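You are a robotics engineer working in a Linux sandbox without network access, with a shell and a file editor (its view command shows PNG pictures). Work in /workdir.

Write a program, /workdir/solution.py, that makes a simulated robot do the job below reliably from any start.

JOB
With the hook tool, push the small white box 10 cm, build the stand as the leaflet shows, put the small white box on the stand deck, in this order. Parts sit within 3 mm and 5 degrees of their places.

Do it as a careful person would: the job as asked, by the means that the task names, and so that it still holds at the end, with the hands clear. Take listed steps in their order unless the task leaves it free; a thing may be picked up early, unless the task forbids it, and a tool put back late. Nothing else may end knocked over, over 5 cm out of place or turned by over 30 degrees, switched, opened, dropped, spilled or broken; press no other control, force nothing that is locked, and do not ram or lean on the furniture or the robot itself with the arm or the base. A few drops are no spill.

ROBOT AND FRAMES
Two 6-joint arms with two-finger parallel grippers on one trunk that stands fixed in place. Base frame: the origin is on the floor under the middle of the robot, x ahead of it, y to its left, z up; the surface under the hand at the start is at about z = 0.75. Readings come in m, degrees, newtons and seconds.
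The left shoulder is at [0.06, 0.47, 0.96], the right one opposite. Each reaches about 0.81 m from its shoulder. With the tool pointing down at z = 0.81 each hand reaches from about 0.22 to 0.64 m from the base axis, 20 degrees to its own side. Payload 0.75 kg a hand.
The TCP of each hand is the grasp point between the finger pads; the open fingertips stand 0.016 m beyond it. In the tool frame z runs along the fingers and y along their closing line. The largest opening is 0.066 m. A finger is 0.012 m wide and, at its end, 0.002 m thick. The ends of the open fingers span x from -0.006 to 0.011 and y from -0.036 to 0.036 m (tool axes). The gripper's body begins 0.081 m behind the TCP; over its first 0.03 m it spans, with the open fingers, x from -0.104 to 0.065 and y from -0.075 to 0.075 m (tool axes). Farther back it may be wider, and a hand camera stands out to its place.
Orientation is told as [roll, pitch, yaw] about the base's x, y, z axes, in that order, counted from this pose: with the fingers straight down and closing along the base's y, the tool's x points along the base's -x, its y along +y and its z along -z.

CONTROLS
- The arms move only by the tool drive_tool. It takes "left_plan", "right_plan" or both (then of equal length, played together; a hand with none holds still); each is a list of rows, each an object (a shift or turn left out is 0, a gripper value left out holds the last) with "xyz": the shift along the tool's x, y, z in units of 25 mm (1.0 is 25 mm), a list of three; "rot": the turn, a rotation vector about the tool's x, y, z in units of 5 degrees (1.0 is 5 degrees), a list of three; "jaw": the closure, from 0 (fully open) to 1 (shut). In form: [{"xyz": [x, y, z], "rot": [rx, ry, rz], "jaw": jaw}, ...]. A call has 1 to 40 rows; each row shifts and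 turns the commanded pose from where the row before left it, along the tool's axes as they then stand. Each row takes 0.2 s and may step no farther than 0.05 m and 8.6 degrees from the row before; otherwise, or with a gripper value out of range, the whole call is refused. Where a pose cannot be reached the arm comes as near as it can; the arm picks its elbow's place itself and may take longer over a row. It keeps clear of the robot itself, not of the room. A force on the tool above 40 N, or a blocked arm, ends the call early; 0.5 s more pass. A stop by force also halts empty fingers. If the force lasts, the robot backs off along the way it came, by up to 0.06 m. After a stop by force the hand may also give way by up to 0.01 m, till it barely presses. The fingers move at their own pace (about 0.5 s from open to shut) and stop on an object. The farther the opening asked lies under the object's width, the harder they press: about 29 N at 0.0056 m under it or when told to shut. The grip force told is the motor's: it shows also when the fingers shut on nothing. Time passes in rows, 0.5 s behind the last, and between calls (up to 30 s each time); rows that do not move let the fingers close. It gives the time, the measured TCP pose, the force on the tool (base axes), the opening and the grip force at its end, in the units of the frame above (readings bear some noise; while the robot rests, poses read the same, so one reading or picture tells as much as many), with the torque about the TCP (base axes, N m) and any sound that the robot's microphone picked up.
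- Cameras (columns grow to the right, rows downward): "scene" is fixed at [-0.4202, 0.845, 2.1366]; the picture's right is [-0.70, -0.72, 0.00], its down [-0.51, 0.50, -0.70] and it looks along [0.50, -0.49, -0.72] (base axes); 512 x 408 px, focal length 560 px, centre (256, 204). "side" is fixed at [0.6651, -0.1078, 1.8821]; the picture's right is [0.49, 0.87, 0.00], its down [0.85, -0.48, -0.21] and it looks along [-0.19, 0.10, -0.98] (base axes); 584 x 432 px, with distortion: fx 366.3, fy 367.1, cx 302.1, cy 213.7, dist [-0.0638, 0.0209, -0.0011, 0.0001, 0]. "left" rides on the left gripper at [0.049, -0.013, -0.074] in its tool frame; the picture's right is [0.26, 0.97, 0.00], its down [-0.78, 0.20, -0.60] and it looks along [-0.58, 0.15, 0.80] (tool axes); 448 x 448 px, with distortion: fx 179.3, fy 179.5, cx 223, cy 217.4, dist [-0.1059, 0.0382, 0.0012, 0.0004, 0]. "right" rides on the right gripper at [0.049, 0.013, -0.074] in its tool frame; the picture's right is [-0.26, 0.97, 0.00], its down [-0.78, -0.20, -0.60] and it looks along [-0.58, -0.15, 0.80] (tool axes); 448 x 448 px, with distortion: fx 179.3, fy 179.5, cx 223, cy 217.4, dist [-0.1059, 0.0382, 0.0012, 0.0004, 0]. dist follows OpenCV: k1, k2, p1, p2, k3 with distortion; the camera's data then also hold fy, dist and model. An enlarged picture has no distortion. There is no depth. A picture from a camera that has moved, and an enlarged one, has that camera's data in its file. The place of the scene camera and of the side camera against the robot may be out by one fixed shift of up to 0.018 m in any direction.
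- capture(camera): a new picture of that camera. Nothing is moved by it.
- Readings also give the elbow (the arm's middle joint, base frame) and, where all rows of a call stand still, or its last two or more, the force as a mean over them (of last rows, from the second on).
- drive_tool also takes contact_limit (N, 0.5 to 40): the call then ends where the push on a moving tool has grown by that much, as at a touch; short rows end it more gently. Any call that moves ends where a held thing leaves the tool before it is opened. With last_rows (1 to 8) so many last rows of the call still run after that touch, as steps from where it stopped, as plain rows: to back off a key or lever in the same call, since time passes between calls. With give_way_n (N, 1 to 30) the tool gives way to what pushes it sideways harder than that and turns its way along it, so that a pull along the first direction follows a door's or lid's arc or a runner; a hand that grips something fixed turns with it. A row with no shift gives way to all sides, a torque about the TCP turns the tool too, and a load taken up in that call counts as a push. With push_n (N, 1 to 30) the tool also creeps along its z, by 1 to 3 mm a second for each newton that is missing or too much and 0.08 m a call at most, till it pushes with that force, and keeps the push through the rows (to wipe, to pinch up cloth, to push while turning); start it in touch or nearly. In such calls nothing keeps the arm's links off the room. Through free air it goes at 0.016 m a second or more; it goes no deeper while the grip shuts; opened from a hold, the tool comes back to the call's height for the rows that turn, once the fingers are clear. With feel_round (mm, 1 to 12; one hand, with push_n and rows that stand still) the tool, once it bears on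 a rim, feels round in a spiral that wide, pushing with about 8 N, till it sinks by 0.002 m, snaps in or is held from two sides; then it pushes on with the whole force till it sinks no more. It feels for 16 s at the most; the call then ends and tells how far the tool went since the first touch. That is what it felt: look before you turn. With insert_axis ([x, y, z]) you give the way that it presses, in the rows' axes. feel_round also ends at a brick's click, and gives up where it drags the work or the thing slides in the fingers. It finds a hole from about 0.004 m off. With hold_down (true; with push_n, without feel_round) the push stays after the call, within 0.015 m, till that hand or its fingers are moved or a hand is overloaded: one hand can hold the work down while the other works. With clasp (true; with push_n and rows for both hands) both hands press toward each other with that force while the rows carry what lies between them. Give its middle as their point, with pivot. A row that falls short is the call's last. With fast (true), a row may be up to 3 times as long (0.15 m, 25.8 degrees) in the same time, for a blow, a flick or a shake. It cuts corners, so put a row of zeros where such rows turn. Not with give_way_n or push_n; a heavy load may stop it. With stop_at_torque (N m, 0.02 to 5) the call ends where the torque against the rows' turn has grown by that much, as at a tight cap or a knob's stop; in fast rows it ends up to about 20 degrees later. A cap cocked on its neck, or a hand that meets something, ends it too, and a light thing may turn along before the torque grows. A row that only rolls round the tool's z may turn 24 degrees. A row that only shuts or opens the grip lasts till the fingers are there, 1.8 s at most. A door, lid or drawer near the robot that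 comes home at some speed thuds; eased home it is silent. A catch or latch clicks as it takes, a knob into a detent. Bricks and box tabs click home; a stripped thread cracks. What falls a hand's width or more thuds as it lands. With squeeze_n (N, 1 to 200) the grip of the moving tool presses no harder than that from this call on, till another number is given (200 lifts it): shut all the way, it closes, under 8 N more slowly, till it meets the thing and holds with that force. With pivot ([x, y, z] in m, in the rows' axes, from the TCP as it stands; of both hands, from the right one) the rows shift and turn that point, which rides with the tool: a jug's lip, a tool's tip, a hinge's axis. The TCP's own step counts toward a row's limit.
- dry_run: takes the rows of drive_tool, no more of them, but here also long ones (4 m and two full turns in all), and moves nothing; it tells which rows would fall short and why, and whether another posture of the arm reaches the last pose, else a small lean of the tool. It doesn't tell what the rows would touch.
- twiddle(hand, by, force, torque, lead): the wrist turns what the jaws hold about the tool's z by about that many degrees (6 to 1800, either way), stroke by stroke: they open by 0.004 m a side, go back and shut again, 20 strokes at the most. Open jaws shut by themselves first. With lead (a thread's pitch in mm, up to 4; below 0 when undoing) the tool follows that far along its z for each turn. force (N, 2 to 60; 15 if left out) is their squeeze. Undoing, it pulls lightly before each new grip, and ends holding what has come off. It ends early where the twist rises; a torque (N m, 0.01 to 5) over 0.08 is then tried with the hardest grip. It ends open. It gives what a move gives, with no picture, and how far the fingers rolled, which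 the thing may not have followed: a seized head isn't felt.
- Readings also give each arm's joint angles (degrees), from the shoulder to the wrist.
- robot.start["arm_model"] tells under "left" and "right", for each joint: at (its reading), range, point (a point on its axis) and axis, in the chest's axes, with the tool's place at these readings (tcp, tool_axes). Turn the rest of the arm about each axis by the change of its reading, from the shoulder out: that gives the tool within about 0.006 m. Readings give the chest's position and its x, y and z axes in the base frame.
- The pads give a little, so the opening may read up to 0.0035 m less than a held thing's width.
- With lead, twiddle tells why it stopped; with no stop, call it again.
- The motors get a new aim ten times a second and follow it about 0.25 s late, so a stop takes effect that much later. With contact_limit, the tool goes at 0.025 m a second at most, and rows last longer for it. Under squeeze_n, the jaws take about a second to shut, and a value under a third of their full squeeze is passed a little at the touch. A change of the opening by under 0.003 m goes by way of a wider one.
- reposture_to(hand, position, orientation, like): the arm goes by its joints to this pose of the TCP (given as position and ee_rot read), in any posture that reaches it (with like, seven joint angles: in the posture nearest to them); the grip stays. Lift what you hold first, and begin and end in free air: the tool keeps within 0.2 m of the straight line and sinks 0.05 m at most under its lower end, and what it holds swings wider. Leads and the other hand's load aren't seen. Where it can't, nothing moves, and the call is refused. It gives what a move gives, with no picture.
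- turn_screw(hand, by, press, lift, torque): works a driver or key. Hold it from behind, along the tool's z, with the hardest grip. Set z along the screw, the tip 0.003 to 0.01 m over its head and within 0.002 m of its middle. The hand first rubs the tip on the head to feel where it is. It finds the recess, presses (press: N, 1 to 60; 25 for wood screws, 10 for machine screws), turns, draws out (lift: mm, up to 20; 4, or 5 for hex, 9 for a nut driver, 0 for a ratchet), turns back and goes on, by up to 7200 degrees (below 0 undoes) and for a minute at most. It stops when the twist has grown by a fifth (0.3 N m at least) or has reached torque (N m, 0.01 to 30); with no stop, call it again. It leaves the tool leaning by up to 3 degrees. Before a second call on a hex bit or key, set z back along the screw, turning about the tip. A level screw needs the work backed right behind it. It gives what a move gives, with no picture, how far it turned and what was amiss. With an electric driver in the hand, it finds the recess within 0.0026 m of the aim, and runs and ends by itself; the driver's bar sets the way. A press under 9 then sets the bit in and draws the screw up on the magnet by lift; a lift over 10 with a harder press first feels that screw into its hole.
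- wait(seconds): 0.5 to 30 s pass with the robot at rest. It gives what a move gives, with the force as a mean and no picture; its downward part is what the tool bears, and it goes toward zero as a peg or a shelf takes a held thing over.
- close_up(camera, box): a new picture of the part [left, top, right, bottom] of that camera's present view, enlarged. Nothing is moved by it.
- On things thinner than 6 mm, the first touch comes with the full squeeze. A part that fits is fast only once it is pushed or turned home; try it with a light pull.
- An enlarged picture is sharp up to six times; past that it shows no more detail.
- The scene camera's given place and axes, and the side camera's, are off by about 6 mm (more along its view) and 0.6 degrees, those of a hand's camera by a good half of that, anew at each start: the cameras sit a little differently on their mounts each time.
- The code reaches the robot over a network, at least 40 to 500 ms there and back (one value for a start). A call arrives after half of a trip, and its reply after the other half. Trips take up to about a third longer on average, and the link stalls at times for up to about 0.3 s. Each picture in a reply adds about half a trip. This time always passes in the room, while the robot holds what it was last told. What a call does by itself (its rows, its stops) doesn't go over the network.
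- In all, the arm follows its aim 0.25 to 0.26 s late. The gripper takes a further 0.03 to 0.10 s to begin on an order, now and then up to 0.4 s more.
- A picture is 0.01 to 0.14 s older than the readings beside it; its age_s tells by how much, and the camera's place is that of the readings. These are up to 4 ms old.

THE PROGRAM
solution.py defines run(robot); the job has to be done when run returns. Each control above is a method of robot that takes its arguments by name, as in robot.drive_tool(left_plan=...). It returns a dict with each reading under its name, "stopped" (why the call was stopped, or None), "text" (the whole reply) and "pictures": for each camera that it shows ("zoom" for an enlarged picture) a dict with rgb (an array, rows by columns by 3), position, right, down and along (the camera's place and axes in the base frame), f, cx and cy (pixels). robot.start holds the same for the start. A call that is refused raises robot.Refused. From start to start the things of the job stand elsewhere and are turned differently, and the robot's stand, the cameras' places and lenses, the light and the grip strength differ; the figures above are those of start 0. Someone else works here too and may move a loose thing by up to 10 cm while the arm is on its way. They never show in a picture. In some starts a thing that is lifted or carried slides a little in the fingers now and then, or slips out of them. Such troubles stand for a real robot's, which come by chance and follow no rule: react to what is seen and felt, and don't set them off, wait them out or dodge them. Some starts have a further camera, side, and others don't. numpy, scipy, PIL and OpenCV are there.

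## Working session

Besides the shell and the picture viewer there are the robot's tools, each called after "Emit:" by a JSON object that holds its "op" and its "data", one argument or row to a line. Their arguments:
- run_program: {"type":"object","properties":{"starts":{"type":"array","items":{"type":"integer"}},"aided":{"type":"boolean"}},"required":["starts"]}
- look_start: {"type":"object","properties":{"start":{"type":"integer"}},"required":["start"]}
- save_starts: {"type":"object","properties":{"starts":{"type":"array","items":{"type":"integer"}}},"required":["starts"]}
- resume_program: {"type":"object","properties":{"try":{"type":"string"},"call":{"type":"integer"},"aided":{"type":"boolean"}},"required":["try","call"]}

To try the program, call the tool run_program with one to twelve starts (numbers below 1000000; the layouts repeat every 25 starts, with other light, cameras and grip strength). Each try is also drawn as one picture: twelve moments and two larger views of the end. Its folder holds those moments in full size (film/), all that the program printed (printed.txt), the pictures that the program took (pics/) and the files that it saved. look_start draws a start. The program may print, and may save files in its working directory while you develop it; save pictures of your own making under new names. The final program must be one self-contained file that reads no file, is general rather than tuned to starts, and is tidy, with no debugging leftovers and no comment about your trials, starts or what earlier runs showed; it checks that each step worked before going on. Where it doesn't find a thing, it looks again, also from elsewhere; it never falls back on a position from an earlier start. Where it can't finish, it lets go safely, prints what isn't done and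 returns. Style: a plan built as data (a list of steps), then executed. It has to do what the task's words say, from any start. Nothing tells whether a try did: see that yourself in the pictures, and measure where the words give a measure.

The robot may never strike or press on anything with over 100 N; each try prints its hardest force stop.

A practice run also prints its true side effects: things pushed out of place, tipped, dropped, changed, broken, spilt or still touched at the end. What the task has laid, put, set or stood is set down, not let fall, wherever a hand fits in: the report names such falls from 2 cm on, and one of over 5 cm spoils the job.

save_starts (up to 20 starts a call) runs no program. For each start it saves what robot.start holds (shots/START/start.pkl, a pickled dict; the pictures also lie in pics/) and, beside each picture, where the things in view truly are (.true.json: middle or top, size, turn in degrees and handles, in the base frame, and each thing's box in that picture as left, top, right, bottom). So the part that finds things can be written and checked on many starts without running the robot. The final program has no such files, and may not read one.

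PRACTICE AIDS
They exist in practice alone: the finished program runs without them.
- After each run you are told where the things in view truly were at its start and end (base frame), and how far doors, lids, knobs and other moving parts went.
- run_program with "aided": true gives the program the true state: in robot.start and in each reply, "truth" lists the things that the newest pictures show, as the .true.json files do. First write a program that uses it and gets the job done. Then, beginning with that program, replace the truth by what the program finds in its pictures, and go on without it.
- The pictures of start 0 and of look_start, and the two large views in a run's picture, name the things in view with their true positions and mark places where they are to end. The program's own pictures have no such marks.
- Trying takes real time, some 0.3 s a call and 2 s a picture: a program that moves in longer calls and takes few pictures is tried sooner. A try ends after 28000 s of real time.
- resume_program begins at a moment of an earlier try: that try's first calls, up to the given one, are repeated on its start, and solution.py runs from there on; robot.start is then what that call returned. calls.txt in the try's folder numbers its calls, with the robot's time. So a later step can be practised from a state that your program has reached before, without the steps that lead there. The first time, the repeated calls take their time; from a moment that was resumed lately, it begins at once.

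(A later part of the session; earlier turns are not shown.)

```bash
cd /workdir && cat src/10_geometry.py src/20_solids.py src/30_pictures.py
```

```text
"""Push the white box with the hook, build the stand of the leaflet and put the box on it.

Things are found by fitting solid models to the pictures of the hand cameras. The same pictures
calibrate the arms, so all poses below are true ones in the base frame, as 4 x 4 matrices.
"""
import contextlib
import copy
import functools
import itertools
import re
from dataclasses import dataclass, replace

import cv2
import numpy as np
from scipy.spatial.transform import Rotation

DEG = np.pi / 180
TABLE = 0.75
X, Y, Z = np.eye(3)


class Failed(Exception):
    """An action did not have its effect."""


# ---------------------------------------------------------------- geometry

def pose(position=(0, 0, 0), axes=None):
    frame = np.eye(4)
    frame[:3, 3] = position
    if axes is not None:
        frame[:3, :3] = axes
    return frame


def turn(vector):
    """The rotation matrix of a rotation vector."""
    return cv2.Rodrigues(np.array(vector, float))[0]


def turn_vector(axes):
    return Rotation.from_matrix(axes[:3, :3]).as_rotvec()


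def inverse(frame):
    return np.linalg.inv(frame)


def place(frame, points):
    return np.asarray(points) @ frame[:3, :3].T + frame[:3, 3]


def twist(six):
    return pose(six[:3], turn(six[3:]))


def untwist(frame):
    return np.r_[frame[:3, 3], turn_vector(frame)]


def flat(x, y, yaw=0.0, z=TABLE):
    return pose((x, y, z), turn(yaw * Z))


def spin(angle):
    return pose(axes=turn(angle * Z))


def shifted(frame, shift):
    return pose(shift) @ frame


def turned(frame, vector, pivot):
    return pose(pivot, turn(vector)) @ pose(-np.asarray(pivot)) @ frame


def between(a, b, share):
    axes = turn(share * turn_vector(b[:3, :3] @ a[:3, :3].T)) @ a[:3, :3]
    return pose(a[:3, 3] + share * (b[:3, 3] - a[:3, 3]), axes)


def length(vectors):
    return np.linalg.norm(vectors, axis=-1)


def unit(vectors):
    return vectors / np.maximum(length(vectors), 1e-12)[..., None]


def bearing(vector):
    return np.arctan2(vector[1], vector[0])


def heading(angle):
    return np.array([np.cos(angle), np.sin(angle), 0.0])


def wrap(angle, period=2 * np.pi):
    return (angle + period / 2) % period - period / 2


def angle_between(a, b):
    return np.arccos(np.clip(unit(a) @ unit(b), -1, 1))


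def swing(a, b):
    """The smallest rotation vector that takes direction a to direction b."""
    return unit(np.cross(a, b) + 1e-10 * X) * angle_between(a, b)


def solve(residuals, start, scales):
    """Robust least squares with a unit prior on each unknown; one step for each outlier scale."""
    x = np.array(start, float)
    for scale in scales:
        r, weight = residuals(x)
        slope = np.array([residuals(x + 1e-4 * d)[0] - r for d in np.eye(len(x))]).T / 1e-4
        weighted = slope.T * (weight / (1 + (r / scale) ** 2) ** 2)
        x = x - np.linalg.solve(weighted @ slope + np.eye(len(x)), weighted @ r + x)
    return x


# ---------------------------------------------------------------- solids
# A shape is a list of solids. A solid tells its outline as seen from an eye, which rays it stops
# and how far points are from it. An outline is an array with a row for each sample: point,
# tangent, outward direction and contrast. A contrast weighs the log colour inside against that
# outside; EITHER stands for any change of colour.

LIGHT = (1 / 3, 1 / 3, 1 / 3)
DARK = (-1 / 3, -1 / 3, -1 / 3)
EITHER = (0, 0, 0)
YELLOW = (0.6, 0.4, -1)
NOT_YELLOW = (-0.6, -0.4, 1)
HUES = {"red": (1, -1.1, 0.1), "green": (-0.8, 1, -0.2), "blue": (-0.7, -0.3, 1)}


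def samples(points, *columns):
    return np.hstack([points] + [np.broadcast_to(column, points.shape) for column in columns])


def line(a, b, outward, contrast):
    count = int(np.clip(length(b - a) / 0.0015, 2, 30))
    return samples(a + np.outer((np.arange(count) + 0.5) / count, b - a), unit(b - a), outward, contrast)


def circle(centre, axes, radius, contrast):
    angles = np.arange(24) * 15 * DEG
    outward = np.outer(np.cos(angles), axes[:, 0]) + np.outer(np.sin(angles), axes[:, 1])
    return samples(centre + radius * outward, np.cross(axes[:, 2], outward), outward, contrast)


class Hull:
    """A convex solid with six faces. Edges no higher than floor are left out of its outline."""

    def __init__(self, corners, contrast=None, creases=None, floor=-1.0):
        self.corners = np.array(corners, float)
        self.contrasts = (None, contrast, creases)
        index = np.arange(8).reshape(2, 2, 2)
        faces = [index.take(side, axis).ravel() for axis in range(3) for side in (0, 1)]
        quads = self.corners[np.array(faces)]
        normals = unit(np.cross(quads[:, 3] - quads[:, 0], quads[:, 2] - quads[:, 1]))
        outward = ((quads.mean(1) - self.corners.mean(0)) * normals).sum(1)
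        self.normals = normals * np.sign(outward)[:, None]
        self.offsets = (quads.mean(1) * self.normals).sum(1)
        self.edges = []
        for i, j in itertools.combinations(range(6), 2):
            ends = self.corners[np.intersect1d(faces[i], faces[j])]
            if len(ends) and ends[:, 2].max() > floor:
                self.edges.append((i, j, ends))

    def outline(self, eye):
        seen = (self.normals @ eye > self.offsets).astype(int)
        return [line(*ends, self.normals[i] + self.normals[j], self.contrasts[seen[i] + seen[j]])
                for i, j, ends in self.edges if self.contrasts[seen[i] + seen[j]]]

    def stops(self, points, rays):
        rate = rays @ self.normals.T + 1e-12
        share = (self.offsets - 3e-4 - points @ self.normals.T) / rate
        return np.where(rate < 0, share, 0).max(1) < np.where(rate > 0, share, 1).min(1)

    def distance(self, points):
        beyond = points @ self.normals.T - self.offsets
        return length(np.maximum(beyond, 0)) + np.minimum(beyond.max(-1), 0)

    def balls(self):
        low, high = self.corners.min(0) + 0.003, self.corners.max(0) - 0.003
        steps = [np.linspace(a, b, 2 + int((b - a) / 0.02)) for a, b in zip(low, high)]
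        return list(itertools.product(*steps, [0.003]))


def block(low, high, *looks, **more):
    return Hull(list(itertools.product(*zip(low, high))), *looks, **more)


class Rod:
    """A cylinder from a to b, with the contrasts of its sides and of its rims at a and b."""

    def __init__(self, a, b, radius, sides=None, rim_a=None, rim_b=None):
        self.a, self.b, self.radius = np.array(a, float), np.array(b, float), radius
        self.axes, self.span = turn(swing(Z, self.b - self.a)), length(self.b - self.a)
        self.sides, self.rims = sides, ((self.a, rim_a), (self.b, rim_b))

    def outline(self, eye):
        lines = [circle(end, self.axes, self.radius, rim) for end, rim in self.rims if rim]
        toward = ((eye - self.a) @ self.axes)[:2]
        if self.sides and length(toward) > 1.5 * self.radius:
            for sign in (-1, 1):
                out = self.axes @ heading(bearing(toward) + sign * np.arccos(self.radius / length(toward)))
                lines.append(line(self.a + self.radius * out, self.b + self.radius * out, out, self.sides))
        return lines

    def stops(self, points, rays):
        points, rays = (points - self.a) @ self.axes, rays @ self.axes + 1e-12
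        rate = (rays[:, :2] ** 2).sum(1)
        nearest = -(points[:, :2] * rays[:, :2]).sum(1) / rate
        excess = ((points[:, :2] ** 2).sum(1) - (self.radius - 2e-4) ** 2) / rate
        half = np.sqrt(np.maximum(nearest ** 2 - excess, 0))
        ends = np.array([-points[:, 2], self.span - points[:, 2]]) / rays[:, 2]
        return np.maximum(nearest - half, ends.min(0)).clip(1e-3) < np.minimum(nearest + half, ends.max(0)).clip(max=1)

    def distance(self, points):
        points = (points - self.a) @ self.axes
        beyond = np.stack([length(points[..., :2]) - self.radius,
                           abs(points[..., 2] - self.span / 2) - self.span / 2], -1)
        return length(np.maximum(beyond, 0)) + np.minimum(beyond.max(-1), 0)

    def balls(self):
        inset = min(self.radius, self.span / 2) * self.axes[:, 2]
        centres = np.linspace(self.a + inset, self.b - inset, 1 + int(self.span / self.radius))
        return [(*centre, self.radius) for centre in centres]


def upright(at, low, high, radius, *looks, **more):
    return Rod((*at, low), (*at, high), radius, *looks, **more)


class Ball:
    def __init__(self, centre, radius, contrast=None):
        self.centre, self.radius, self.contrast = np.array(centre, float), radius, contrast

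    def outline(self, eye):
        toward = eye - self.centre
        sine = min(self.radius / length(toward), 1)
        rim = (self.centre + sine ** 2 * toward, turn(swing(Z, toward)), self.radius * np.sqrt(1 - sine ** 2))
        return [circle(*rim, self.contrast)] if self.contrast else []

    def stops(self, points, rays):
        share = (((self.centre - points) * rays).sum(1) / (rays ** 2).sum(1)).clip(0, 1)
        return self.distance(points + share[:, None] * rays) < -2e-4

    def distance(self, points):
        return length(points - self.centre) - self.radius

    def balls(self):
        return [(*self.centre, self.radius)]


class Balls:
    """Many balls, each a row of centre and radius, that are only in the way."""

    def __init__(self, rows):
        self.rows = rows

    def stops(self, points, rays):
        share = (((self.rows[:, None, :3] - points) * rays).sum(2) / (rays ** 2).sum(1)).clip(0, 1)
        return (length(points + share[..., None] * rays - self.rows[:, None, :3]) < self.rows[:, 3:]).any(0)

    def distance(self, points):
        return (length(points[..., None, :] - self.rows[:, :3]) - self.rows[:, 3]).min(-1)

    def balls(self):
        return self.rows


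class Print:
    """A polygon printed on a solid."""

    def __init__(self, corners, contrast):
        self.corners = np.array(corners, float)
        self.lines = [line(a, b, (a + b) / 2 - self.corners.mean(0), contrast)
                      for a, b in zip(self.corners, np.roll(self.corners, 1, 0))]

    def outline(self, eye):
        return self.lines

    def stops(self, points, rays):
        return np.zeros(len(points), bool)

    def distance(self, points):
        return np.full(points.shape[:-1], np.inf)

    def balls(self):
        return []


def hidden(points, eye, bodies):
    """Which points are hidden from the eye by the bodies, each a shape with its pose."""
    result = np.zeros(len(points), bool)
    for shape, frame in bodies:
        local = place(inverse(frame), points)
        rays = place(inverse(frame), eye) - local
        for solid in shape:
            result |= solid.stops(local, rays)
    return result


def distance(points, shape, frame):
    local = place(inverse(frame), points)
    return np.min([solid.distance(local) for solid in shape], 0)


@functools.lru_cache(64)
def balls_of(*solids):
    return np.array([ball for solid in solids for ball in solid.balls()])


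def cover(shape, frame):
    """Centres and radii of balls that stand for a shape."""
    balls = balls_of(*shape)
    return np.c_[place(frame, balls[:, :3]), balls[:, 3]]


def gaps_to(balls, bodies):
    """The gap from each set of balls to each body, as far as it is under 5 cm."""
    gaps = np.full((len(bodies), *balls.shape[:-1]), 0.05)
    for row, body in zip(gaps, bodies):
        own = cover(*body)
        middle = own[:, :3].mean(0)
        near = length(balls[..., :3] - middle) - balls[..., 3] < (length(own[:, :3] - middle) + own[:, 3]).max() + 0.05
        row[near] = np.minimum(0.05, distance(balls[near][:, :3], *body) - balls[near][:, 3])
    return gaps.min(-1).T


def surround(shape, frame, margin):
    """Points round a shape, a margin away from it."""
    balls = cover(shape, frame)
    return np.vstack([balls[:, :3] + np.outer(balls[:, 3] + margin, way) for way in (X, Y, -X, -Y)])


# ---------------------------------------------------------------- fitting shapes to pictures

class Picture:
    """A picture without distortion, the pose of its camera and the bodies that block its view."""

    def __init__(self, shot, camera, blinds=()):
        self.rgb = shot["rgb"]
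        self.smooth = cv2.GaussianBlur(self.rgb.astype(np.float32), (0, 0), 0.7)
        self.focus, self.middle = shot["f"], np.array([shot["cx"], shot["cy"]]) - 0.5
        self.camera, self.blinds = camera, list(blinds)

    @property
    def eye(self):
        return self.camera[:3, 3]

    def pixels(self, points):
        local = (points - self.eye) @ self.camera[:3, :3]
        return local[..., :2] / np.maximum(local[..., 2:], 1e-3) * self.focus + self.middle

    def shows(self, points, bodies=()):
        pixels = self.pixels(points)
        inside = ((pixels > 2) & (pixels < np.array(self.rgb.shape[1::-1]) - 3)).all(-1)
        return inside & ~hidden(points, self.eye, self.blinds + list(bodies))

    def colours(self, pixels):
        grid = np.clip(pixels, -1e4, 1e4).astype(np.float32).reshape(len(pixels), -1, 2)
        colours = cv2.remap(self.smooth, grid, None, cv2.INTER_LINEAR, borderMode=cv2.BORDER_REPLICATE)
        return colours.reshape(*pixels.shape[:-1], 3)

    def outline(self, shape, frame):
        """The outline of a shape: points in its frame, and their pixels, normals and contrasts."""
        eye = place(inverse(frame), self.eye)
        rows = np.vstack([part for solid in shape for part in solid.outline(eye)])
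        rows = rows[~hidden(rows[:, :3], eye, [(shape, pose())])]
        pixels = self.pixels(place(frame, rows[:, :3]))
        along, out = (self.pixels(place(frame, rows[:, :3] + 1e-4 * rows[:, k:k + 3])) - pixels for k in (3, 6))
        normals = unit(along[:, ::-1] * (1, -1))
        return rows[:, :3], pixels, normals * np.sign((normals * out).sum(1))[:, None], rows[:, 9:]

    def edges(self, pixels, normals, contrasts, reach):
        """The best edge within reach of each outline sample, and how clear it is (0 to 1)."""
        steps = np.arange(-int(reach) - 3, int(reach) + 4)
        across = pixels[:, None] + steps[:, None] * normals[:, None]
        along = (normals[:, ::-1] * (1, -1))[:, None]
        profile = np.mean([self.colours(across + side * along) for side in (-1.5, 0, 1.5)], 0)
        drop = np.log(profile[:, :-2] + 12) - np.log(profile[:, 2:] + 12)
        signed = contrasts.any(1)[:, None]
        response = np.where(signed, (drop * contrasts[:, None]).sum(2), length(drop) / 1.7)
        inner = response[:, 2:-2]
        peaks = (inner >= response[:, 1:-3]) & (inner >= response[:, 3:-1])
        score = peaks * np.minimum(inner, 0.25 + 0.2 * inner) * np.exp(-0.5 * (steps[3:-3] / reach) ** 2)
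        window = score.argmax(1)[:, None] + np.arange(5)
        slope = length(profile[:, :-2] - profile[:, 2:]) * (response > 0)
        mass = np.take_along_axis(slope, window, 1) ** 2 + 1e-9
        offset = (mass * steps[1:-1][window]).sum(1) / mass.sum(1)
        strength = np.take_along_axis(response, window, 1)[:, 2] * (score.max(1) > 0)
        return pixels + offset[:, None] * normals, np.clip((strength - 0.025) / 0.08, 0, 1)


@dataclass
class Fit:
    pose: np.ndarray
    quality: float = 0.0
    shown: float = 0.0
    hits: int = 0


def fit(shape, guess, doubt, pictures, reach=0.004, about=None, bodies=()):
    """Move a shape from a guess till its outline lies on the edges in the pictures.

    doubt holds the guess's deviations along and round the axes of the frame about (the shape's
    own if left out); edges are sought reach metres wide. The quality is the share of the visible
    outline that ends on an edge.
    """
    about = guess if about is None else about
    doubt, local = np.array(doubt, float), inverse(about) @ guess
    x, result = np.zeros(6), Fit(guess)

    def residuals(y):
        frame = about @ twist(y * doubt) @ local
        gaps = [((picture.pixels(place(frame, points)) - edge) * normals).sum(1) / width
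                for picture, points, normals, width, edge, _ in matches]
        return np.concatenate(gaps), 4 * np.concatenate([match[-1] for match in matches])

    for share in (1, 0.8, 0.6, 0.4, 0.2, 0, 0):
        matches, result.shown = [], 0
        for picture in pictures:
            outline = picture.outline(shape, result.pose)
            shown = picture.shows(place(result.pose, outline[0]), bodies)
            points, pixels, normals, contrasts = (column[shown] for column in outline)
            result.shown = max(result.shown, shown.sum() / max(len(shown), 1))
            if len(points) > 10:
                scale = picture.focus / np.median(length(place(result.pose, points) - picture.eye))
                width = 2.5 * np.clip(reach * scale / 2.5, 1, 20) ** share
                matches.append((picture, points, normals, width, *picture.edges(pixels, normals, contrasts, width)))
        if not matches:
            return Fit(guess)
        x = solve(residuals, x, (0.7, 0.4, 0.25))
        result.pose = about @ twist(x * doubt) @ local
    gaps, weights = residuals(x)
    result.hits = np.sum((abs(gaps) < 0.5) & (weights > 0.8))
    result.quality = result.hits / len(gaps)
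    return result


def refit(shape, guess, doubt, picture, about, bodies=(), tries=13):
    """Fit a shape roughly, then finely; while that turns out poorly, start again beside the guess."""
    steps = [step for step in np.diag(doubt) / 2 if step @ ([1] * 3 + [0.04] * 3) > 0.0018]
    best = Fit(guess)
    for step in ([np.zeros(6)] + [sign * step for step in steps for sign in (1, -1)])[:tries]:
        found = Fit(about @ twist(step) @ inverse(about) @ guess)
        for reach in (0.006, 0.002):
            found = fit(shape, found.pose, doubt, [picture], reach, found.pose @ inverse(guess) @ about, bodies)
        if found.quality > best.quality + 0.04:
            best = found
        if best.quality > 0.8:
            break
    return best
```

```bash
cd /workdir && cat src/40_shapes.py src/45_seek.py src/50_arm.py
```

```text
# ---------------------------------------------------------------- shapes
# Each frame lies in the middle of the thing's underside; the hook's is where its two axes meet.

SOCKETS = [(x, y) for x in (-0.052, 0.052) for y in (-0.038, 0.038)]
PINS = {"red": (-0.074, 0.05), "green": (0.074, 0.05), "blue": (0.074, -0.05)}
POST_BODIES = {"red": 0.045, "green": 0.032, "blue": 0.02}
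BASE_TOP, SOCKET_TOP, SPIGOT, SHOULDER, LEG_TOP = 0.0114, 0.028, 0.014, 0.0685, 0.076
DECK_TOP, PIN_TOP, HANDLE = 0.008, 0.019, np.array([0, 0.057, 0.032])
BOX_SIDE, PIPE = 0.068, 0.0195
BOX_TAGS = (0xED70, 0x539D, 0x5F15, 0xCE4B, 0xFDFB, 0x9787)  # the 4 x 4 cells on its lid, sides and underside
SQUARE = np.array([(-1, -1), (-1, 1), (1, 1), (1, -1)])
HOOK_MARKS = np.array([(0.137, 0, 0), (0, 0.1255, 0)])


def post_shape(colour):
    body = POST_BODIES[colour]
    return [upright((0, 0), 0, body, 0.008, HUES[colour], HUES[colour], EITHER),
            upright((0, 0), body, body + 0.005, 0.0024, DARK), Ball((0, 0, body + 0.013), 0.008, EITHER)]


def hook_shape():
    angles = np.linspace(-50, 50, 6) * DEG
    arc = (PIPE + 2e-4) * np.c_[0 * angles, np.sin(angles), np.cos(angles)]
    mark = np.vstack([arc - 0.017 * X, arc[::-1] + 0.017 * X])
    return [Rod(0.07 * X, 0.44 * X, PIPE, LIGHT, None, EITHER), Rod(0.07 * Y, 0.19 * Y, PIPE, LIGHT, None, EITHER),
            Rod(0.025 * X, 0.07 * X, 0.023), Rod(0.025 * Y, 0.07 * Y, 0.023), Ball((0.012, 0.012, 0), 0.025),
            Print(mark + HOOK_MARKS[0], DARK), Print(mark[:, [1, 0, 2]] + HOOK_MARKS[1], DARK)]


def leaflet_shape():
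    """The sheet with its three boldest drawings, and the block that it leans on."""
    sheet = turn(60 * DEG * X).T / 1000
    drawings = [([(-198.4, 190), (-163.8, 216.4), (-106.9, 191.7), (-138.8, 165.3)], DARK),
                ([(2.2, 210.8), (34.8, 234.8), (95, 210.8), (63.4, 185.7)], YELLOW),
                (SQUARE * (46, 33.2) + (149.2, 63.6), YELLOW)]
    corners = np.array(list(itertools.product((-210, 210), (0, 301), (-3, 0))))
    return ([Hull(corners @ sheet), block((-0.2, 0.1, 0), (0.2, 0.19, 0.12))]
            + [Print(np.array(polygon) @ sheet[:2], contrast) for polygon, contrast in drawings])


def wedges(opening, back, front, *looks):
    """A piece of both fingers between two cross sections, each given as z, x span and y span."""
    return [Hull([(x, side * (opening / 2 + y), z) for z, xs, ys in (back, front) for x in xs for y in ys],
                 *looks, floor=back[0]) for side in (-1, 1)]


def finger_blinds(opening):
    """What the fingers hide from their camera, with a margin."""
    knuckle = (-0.022, (-0.0165, 0.0165), (0.0025, 0.02))
    return (wedges(opening, knuckle, (0.017, (-0.003, 0.0087), (-0.0008, 0.0025)))
            + wedges(opening, (-0.085, (-0.036, 0.017), (0.007, 0.045)), knuckle)
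            + wedges(opening, (-0.055, (0, 0.023), (0.006, 0.036)), (-0.033, (0, 0.021), (0.005, 0.028)))
            + [block((-0.11, -0.08, -0.12), (0.025, 0.08, -0.07))])


BASE = ([block((-0.08, -0.06, 0), (0.08, 0.06, BASE_TOP), DARK, floor=0)]
        + [upright(at, BASE_TOP, SOCKET_TOP, 0.011, EITHER, None, LIGHT) for at in SOCKETS]
        + [upright(at, SOCKET_TOP - 1e-4, SOCKET_TOP, 0.006, rim_b=DARK) for at in SOCKETS])
LEG = [upright((0, 0), 0, 0.002, 0.0046, None, EITHER), upright((0, 0), 0.002, SPIGOT, 0.006, EITHER, EITHER),
       upright((0, 0), SPIGOT, SHOULDER, 0.009, EITHER, EITHER, EITHER),
       upright((0, 0), SHOULDER, 0.0745, 0.004, EITHER, EITHER), upright((0, 0), 0.0745, LEG_TOP, 0.0028, rim_b=EITHER)]
DECK = ([block((-0.086, -0.062, 0), (0.086, 0.062, DECK_TOP), YELLOW, EITHER),
         block((-0.025, 0.052, DECK_TOP), (0.025, 0.062, HANDLE[2]), EITHER, EITHER, floor=DECK_TOP)]
        + [upright(at, DECK_TOP - 1e-4, DECK_TOP, 0.0044, rim_b=DARK) for at in SOCKETS]
        + [upright(at, DECK_TOP, PIN_TOP, 0.0028, NOT_YELLOW, NOT_YELLOW, EITHER) for at in PINS.values()])
BOX = ([block((-BOX_SIDE / 2, -BOX_SIDE / 2, 0), (BOX_SIDE / 2, BOX_SIDE / 2, BOX_SIDE), EITHER, EITHER, floor=0),
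        Print(np.c_[0.017 * SQUARE, [BOX_SIDE] * 4], DARK)]
       + [Print(np.c_[[BOX_SIDE / 2] * 4, 0.017 * SQUARE + (0, BOX_SIDE / 2)] @ turn(k * 90 * DEG * Z), DARK)
          for k in range(4)])
HOOK = hook_shape()
TRAY = ([block((-0.105, -0.12, 0), (0.105, 0.12, 0.004)), Print(np.c_[SQUARE * (0.1035, 0.118), [0.013] * 4], DARK)]
        + [block((x - 0.002, -0.12, 0), (x + 0.002, 0.12, 0.012)) for x in (-0.103, 0.103)]
        + [block((-0.105, y - 0.002, 0), (0.105, y + 0.002, 0.012)) for y in (-0.118, 0.118)])
LEG_TRAY = TRAY + [upright(at, 0.004, 0.02, 0.0105) for at in SQUARE * (0.052, 0.055)]
STAND = [block((-0.086, -0.062, 0), (0.086, 0.062, 0.155))]
LEAFLET = leaflet_shape()


# ---------------------------------------------------------------- seeking shapes in pictures

def edge_maps(picture, zoom):
    """For a contrast, maps of how clear an edge lies near each pixel, one for each of 16 normals."""
    logs = np.log(cv2.resize(picture.smooth, None, fx=zoom, fy=zoom, interpolation=cv2.INTER_AREA) + 12)
    slopes = np.array([cv2.Sobel(logs, -1, 1, 0), cv2.Sobel(logs, -1, 0, 1)]) / 4
    angles = np.arange(16) * np.pi / 8
    drops = -np.tensordot(np.c_[np.cos(angles), np.sin(angles)].astype(np.float32), slopes, 1)
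    rows, columns = np.indices(logs.shape[:2])
    pixels = (np.c_[columns.ravel(), rows.ravel()] + 0.5) / zoom - 0.5
    ahead = place(picture.camera, 0.2 * np.c_[(pixels - picture.middle) / picture.focus, [1] * len(pixels)])
    blind = ~picture.shows(ahead).reshape(rows.shape)

    @functools.cache
    def maps(contrast):
        response = drops @ np.float32(contrast) if any(contrast) else length(drops) / 1.7
        clear = np.clip((response - 0.7 * abs(np.roll(response, 4, 0)) - 0.025) / 0.08, 0, 1)
        near = np.array([cv2.blur(cv2.dilate(layer, np.ones((3, 3))), (3, 3)) for layer in clear])
        near[:, blind] = 0.3
        return np.pad(near, ((0, 0), (1, 1), (1, 1)), constant_values=0.3)

    return maps


def guesses(shape, stances, picture, middle, span, count):
    """The poses on the table, within span of a point, at which a shape's outline best meets edges.

    Each stance is a pose in which the shape can rest, with the order of its symmetry about the vertical.
    """
    balls = cover(shape, pose())[:, :3]
    centre = (balls.min(0) + balls.max(0)) / 2
    radius = length(balls - centre).max()
    step = np.clip(radius / 16, 0.0025, 0.01)
    zoom = min(1, 2.5 * length(middle - picture.eye) / (step * picture.focus))
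    maps, ranked = edge_maps(picture, zoom), []
    tiles = int(np.ceil(span / (24 * step)))
    width = 2 * span / tiles
    steps = np.arange(-width / 2, width / 2, step)
    shifts = np.array(list(itertools.product(steps, steps, [0])))
    offsets = (np.arange(tiles) + 0.5) * width - span
    for (stance, fold), x, y in itertools.product(stances, offsets, offsets):
        for yaw in np.linspace(0, 2 * np.pi / fold, 1 + int(4 * radius / step / fold), endpoint=False):
            frame = flat(middle[0] + x, middle[1] + y, yaw) @ shifted(stance, -place(stance, centre) * (1, 1, 0))
            outline = picture.outline(shape, frame)
            points, _, normals, contrasts = (column[::1 + len(column) // 90] for column in outline)
            sectors = np.round(bearing(normals.T) * 8 / np.pi).astype(int) % 16
            pixels = ((picture.pixels(place(frame, points)[:, None] + shifts) + 0.5) * zoom + 1).astype(int)
            scores = np.zeros(len(shifts))
            for contrast, sector, (columns, rows) in zip(contrasts, sectors, pixels.transpose(0, 2, 1)):
                layer = maps(tuple(contrast))[sector]
                scores += layer.take(np.ravel_multi_index((rows, columns), layer.shape, "clip")) / len(points)
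            ranked.append((scores.max(), shifted(frame, shifts[scores.argmax()])))
    kept = []
    for _, frame in sorted(ranked, key=lambda entry: -entry[0]):
        if len(kept) < count and all(length(place(frame, balls) - place(other, balls)).max() > 4 * step for other in kept):
            kept.append(frame)
    return kept


# ---------------------------------------------------------------- the arms

UPPER_ARM, FOREARM, HAND = np.array([0.06, 0, 0.3]), 0.3, 0.1998
DOWN = np.diag([-1.0, 1.0, -1.0])
WIDEST = 0.066
JOINT_RANGE = np.array([[-150, -60, 26, -150, 16, -168], [150, 68, 165, 150, 120, 168]]) * DEG
STIFFNESS = np.array([43, 265, 227, 10, 37, 10])
FRICTION = np.array([[-0.12, -0.39, -0.62, -0.2, -0.2, -0.2], [0.12, 0.3, -0.08, 0.2, 0.1, 0.2]]) * DEG
SLACK = 0.08 * DEG
SAG_PER_REACH = np.array([[0, -4.15, 0, 0, 0, 0], [0, -1.18, 0, 0, 0, 0]]) * DEG
FINGER_BALLS = np.array([(x, y, z, radius) for xs, y, z, radius in [
    ((0, 6), 1.5, 14, 2), ((-2, 6), 3.5, 7, 3), ((-4, 7), 5, 0, 4), ((-6, 8), 8, -10, 5.5),
    ((-8, 8), 11, -22, 8), ((-10, 10), 17, -40, 12), ((-12, 4), 24, -62, 17)] for x in xs]) / 1000
BODY_BALLS = np.array([(x, y, -100, 21) for x in (-18, 18) for y in (-56, -28, 0, 28, 56)]
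                      + [(x, y, -100, 22) for x in (-84, -55) for y in (-15, 15)]
                      + [(56, -12, -90, 26), (56, 12, -90, 26), (-55, 0, -135, 42), (0, 0, -140, 48)]) / 1000


def attitude(yaw, tilt=0.0, roll=0.0):
    """Tool axes with the fingers tilted from straight down toward yaw, then rolled sideways."""
    return turn(yaw * Z) @ turn(roll * X) @ turn(-tilt * Y) @ DOWN


def eased(count):
    """Shares of a way, one for each row, that start and end softly."""
    return (1 - np.cos(np.pi * np.arange(1, count + 1) / count)) / 2


class Link:
    """The robot, its latest readings and whether a part was last heard to click home rather than come loose."""

    def __init__(self, robot):
        self.robot, self.readings, self.clicked = robot, dict(robot.start), False

    def call(self, control, **arguments):
        try:
            reply = getattr(self.robot, control)(**arguments)
        except self.robot.Refused as refusal:
            raise Failed(f"{control} was refused: {refusal}") from refusal
        self.readings.update(reply)
        for sound in re.findall(r"snap|click|pop", str(reply.get("heard"))):
            self.clicked = sound != "pop"
        return reply


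class Arm:
    """One arm. True joint angles are those read plus offsets; aim is the pose last commanded."""

    def __init__(self, link, side):
        self.link, self.side = link, side
        self.sign = 1 if side == "left" else -1
        self.shoulder = np.array([0.06, 0.47 * self.sign, 0.96])
        self.lens = link.robot.start["pictures"][side]
        axes = Rotation.from_matrix(np.array([self.lens[key] for key in ("right", "down", "along")]).T).as_matrix()
        self.nominal_mount = self.mount = inverse(self.reading) @ pose(self.lens["position"], axes)
        self.offsets, self.lean, self.trim = np.zeros(6), np.zeros(6), np.zeros(3)
        self.aim = self.reading
        self.load, self.grip, self.hold = None, None, None

    def read(self, name):
        return self.link.readings[f"{self.side}_{name}"]

    @property
    def reading(self):
        return pose(self.read("position"), Rotation.from_euler("xyz", self.read("ee_rot"), True).as_matrix() @ DOWN)

    @property
    def joints(self):
        return self.backward(self.reading) + self.offsets

    @property
    def tool(self):
        return self.forward(self.joints)

    @property
    def opening(self):
        return self.read("grip_width")

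    @property
    def holds(self):
        return self.load is not None and abs(self.opening - self.grip.width) < 0.006

    def links(self, joints):
        """The elbow, the wrist and the tool's pose."""
        waist = turn(joints[0] * Z)
        forearm = waist @ turn((joints[1] + joints[2]) * Y)
        elbow = self.shoulder + waist @ turn(joints[1] * Y) @ UPPER_ARM
        wrist = elbow + FOREARM * forearm[:, 2]
        axes = forearm @ turn(joints[3] * Z) @ turn(joints[4] * Y) @ turn(joints[5] * Z)
        return elbow, wrist, pose(wrist + HAND * axes[:, 2], axes)

    def forward(self, joints):
        return self.links(joints)[2]

    def backward(self, tool):
        """The joint angles for a pose of the tool; beyond reach, those of the outstretched arm."""
        wrist = tool[:3, 3] - HAND * tool[:3, 2] - self.shoulder
        span, upper, crook = length(wrist), length(UPPER_ARM), np.arctan2(UPPER_ARM[0], UPPER_ARM[2])
        lift = np.arccos(np.clip((upper ** 2 + span ** 2 - FOREARM ** 2) / (2 * upper * span), -1, 1))
        bend = np.arccos(np.clip((span ** 2 - upper ** 2 - FOREARM ** 2) / (2 * upper * FOREARM), -1, 1))
        arm = bearing(wrist), np.arccos(wrist[2] / span) - lift - crook, bend + crook
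        rest = (turn(arm[0] * Z) @ turn((arm[1] + arm[2]) * Y)).T @ tool[:3, :3]
        return np.r_[arm, bearing(rest[:, 2]), np.arccos(min(rest[2, 2], 1)), np.arctan2(rest[2, 1], -rest[2, 0])]

    def leeway(self, tool):
        """How far the joints stay from the ends of their range at a pose; below zero it is out of reach."""
        read = self.backward(tool) - self.offsets
        return min((read - JOINT_RANGE[0]).min(), (JOINT_RANGE[1] - read).min())

    def raised(self, joints, height):
        """Joint angles with the tool lifted to a height, and drawn in where the arm is too short for that."""
        _, wrist, tool = self.links(joints)
        lift = (height - tool[2, 3]) * Z
        if lift[2] <= 0:
            return joints
        wrist = wrist + lift - self.shoulder
        excess = max(0, length(wrist[:2]) - np.sqrt(0.59 ** 2 - wrist[2] ** 2))
        return np.clip(self.backward(shifted(tool, lift - excess * heading(bearing(wrist)))), *JOINT_RANGE)

    def balls(self, joints, opening=None):
        """Centres and radii of balls that cover the hand and the arm."""
        finger = FINGER_BALLS + (0, (self.opening if opening is None else opening) / 2, 0, 0)
        hand = np.vstack([finger, finger * (1, -1, 1, 1), BODY_BALLS])
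        elbow, wrist, tool = self.links(joints)
        arm = np.linspace(wrist, elbow, 6)
        return np.vstack([np.c_[place(tool, hand[:, :3]), hand[:, 3]], np.c_[arm, [0.045] * len(arm)]])

    def lag(self, joints):
        """How far each motor has to aim beyond its joint, against sag and friction, for the way that it leans."""
        reach = length((place(self.forward(joints), -HAND / 2 * Z) - self.shoulder)[:2])
        falling, rising = FRICTION + reach * SAG_PER_REACH
        return (rising + falling + self.lean * (rising - falling)) / 2

    def strain(self, force, point):
        """How far each motor has to aim beyond its joint for the tool to exert a force at a point."""
        joints = self.joints
        local = place(inverse(self.forward(joints)), point)
        levers = np.array([place(self.forward(joints + 1e-6 * d), local) - point for d in np.eye(6)]) / 1e-6
        return levers @ force / STIFFNESS

    def rows(self, path, strain=0.0):
        """The rows that lead the joints along a path; the first takes up the friction."""
        rows, before = [], self.joints
        self.lean = (path[min(2, len(path) - 1)] - before) / SLACK
        for joints in [before, *path]:
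            self.lean = np.clip(self.lean + (joints - before) / SLACK * (len(path) > 1), -1, 1)
            rows += self.rows_to(shifted(self.forward(joints - self.offsets + self.lag(joints) + strain), self.trim))
            before = joints
        return rows

    def rows_to(self, aim):
        start, way = self.aim, untwist(inverse(self.aim) @ aim)
        count, rows = 1 + int(max(length(way[:3]) / 0.048, length(way[3:]) / (8.4 * DEG))), []
        for index in range(count):
            goal = between(start, aim, (index + 1) / count)
            step, self.aim = untwist(inverse(self.aim) @ goal), goal
            rows.append({"xyz": (step[:3] / 0.025).tolist(), "rot": (step[3:] / (5 * DEG)).tolist()})
        return rows

    def drive(self, rows, **options):
        for first in range(0, len(rows), 40):
            self.heed(self.link.call("drive_tool", **{f"{self.side}_plan": rows[first:first + 40]}, **options))

    def heed(self, reply):
        """After a move that was cut short, aim at where the arm has got to."""
        if reply["stopped"] or "out of reach" in reply["text"]:
            self.aim = self.reading
            self.command()
            raise Failed(f"the {self.side} arm was stopped ({reply['stopped'] or 'out of reach'})")

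    def follow(self, path, rests=0):
        """Lead the joints along a path. Friction alone can trip the force stop of an outstretched arm; it then goes on."""
        for last in (False, False, False, True):
            try:
                return self.drive(self.rows(path) + [{}] * rests)
            except Failed:
                if last or self.joints[2] > 58 * DEG:
                    raise
                path = path[length(path - self.joints).argmin():]

    def glide(self, goal, pace=0.01):
        """Move the tool straight to a pose, with steps of about pace."""
        start = self.tool
        way = untwist(inverse(start) @ goal)
        count = 2 + int(max(length(way[:3]), 0.2 * length(way[3:])) / pace)
        path = [between(start, goal, share) for share in eased(count)]
        if min(map(self.leeway, path)) < -8 * DEG:
            raise Failed(f"the {self.side} arm can't reach that far")
        self.follow([self.backward(tool) for tool in path], rests=1)

    def rise(self, height, pace=0.01):
        self.glide(self.forward(self.raised(self.joints, self.tool[2, 3] + height)), pace)

    def nudge(self, goal):
        """Make a small move as an absolute command, which is finer than rows, and let the arm come to rest."""
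        rows = self.rows([self.backward(goal)])
        if not self.anchor():
            self.drive(rows)
        self.link.call("wait", seconds=0.5)

    def settle(self, goal, tolerance, points=((0, 0, 0),)):
        """Take out what friction and load have left of the way to a pose, as judged at points of the tool."""
        for attempt in range(5):
            self.nudge(goal)
            misses = place(goal, points) - place(self.tool, points)
            worst, miss = length(misses * (1, 1, 0.5)).max(), misses.mean(0)
            if worst < tolerance + 0.0001 * attempt:
                return
            self.trim = np.clip(self.trim + 0.8 * miss - 0.6 * miss.clip(-0.0008, 0.0008), -0.01, 0.01)
        if worst > tolerance + 0.002:
            raise Failed(f"the {self.side} hand doesn't get to its place")

    def open_to(self, opening):
        self.drive([{"jaw": float(np.clip(1 - opening / WIDEST, 0, 1))}, {}])

    def shut(self, squeeze):
        self.drive([{"jaw": 1.0}] + [{}] * 4, squeeze_n=squeeze)

    def press(self, goal, force, point):
        """Aim at a pose, and so far beyond it that a point of the tool bears down with a force."""
        self.drive(self.rows([self.backward(goal)], self.strain(-force * Z, point)) + [{}])

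    def command(self):
        """Command the present aim as an absolute pose; returns the reply, or None if that is refused."""
        angles = Rotation.from_matrix(self.aim[:3, :3] @ DOWN).as_euler("xyz", True)
        with contextlib.suppress(Failed):
            return self.link.call("reposture_to", hand=self.side, position=self.aim[:3, 3].tolist(),
                                  orientation=angles.tolist(), like=list(self.read("joint angles")))

    def anchor(self):
        """Command the present aim anew, since rows only add to it; tells whether that was possible."""
        reply = self.command()
        if reply:
            self.heed(reply)
        return bool(reply)

    def picture(self, points):
        """An enlarged picture of the place of some points."""
        tool, lens = self.tool, self.lens
        local = place(inverse(tool @ self.mount), points)
        slopes = (local[:, :2] / np.maximum(local[:, 2:], 0.01)).clip(-1.5, 1.5)
        spread = (slopes ** 2).sum(1, keepdims=True)
        bent = slopes * (1 + lens["dist"][0] * spread + lens["dist"][1] * spread ** 2)
        size = min(lens["rgb"].shape[:2])
        pixels = (bent * lens["f"] + (lens["cx"], lens["cy"])).clip(0, size)
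        half = np.clip(np.ptp(pixels, axis=0).max() / 2 + 6, size / 9, size / 2)
        middle = np.clip((pixels.min(0) + pixels.max(0)) / 2, half, size - half)
        box = [int(edge) for edge in np.r_[middle - half, middle + half]]
        shot = self.link.call("close_up", camera=self.side, box=box)["pictures"]["zoom"]
        return Picture(shot, tool @ self.mount, [(finger_blinds(self.opening), tool)])
```

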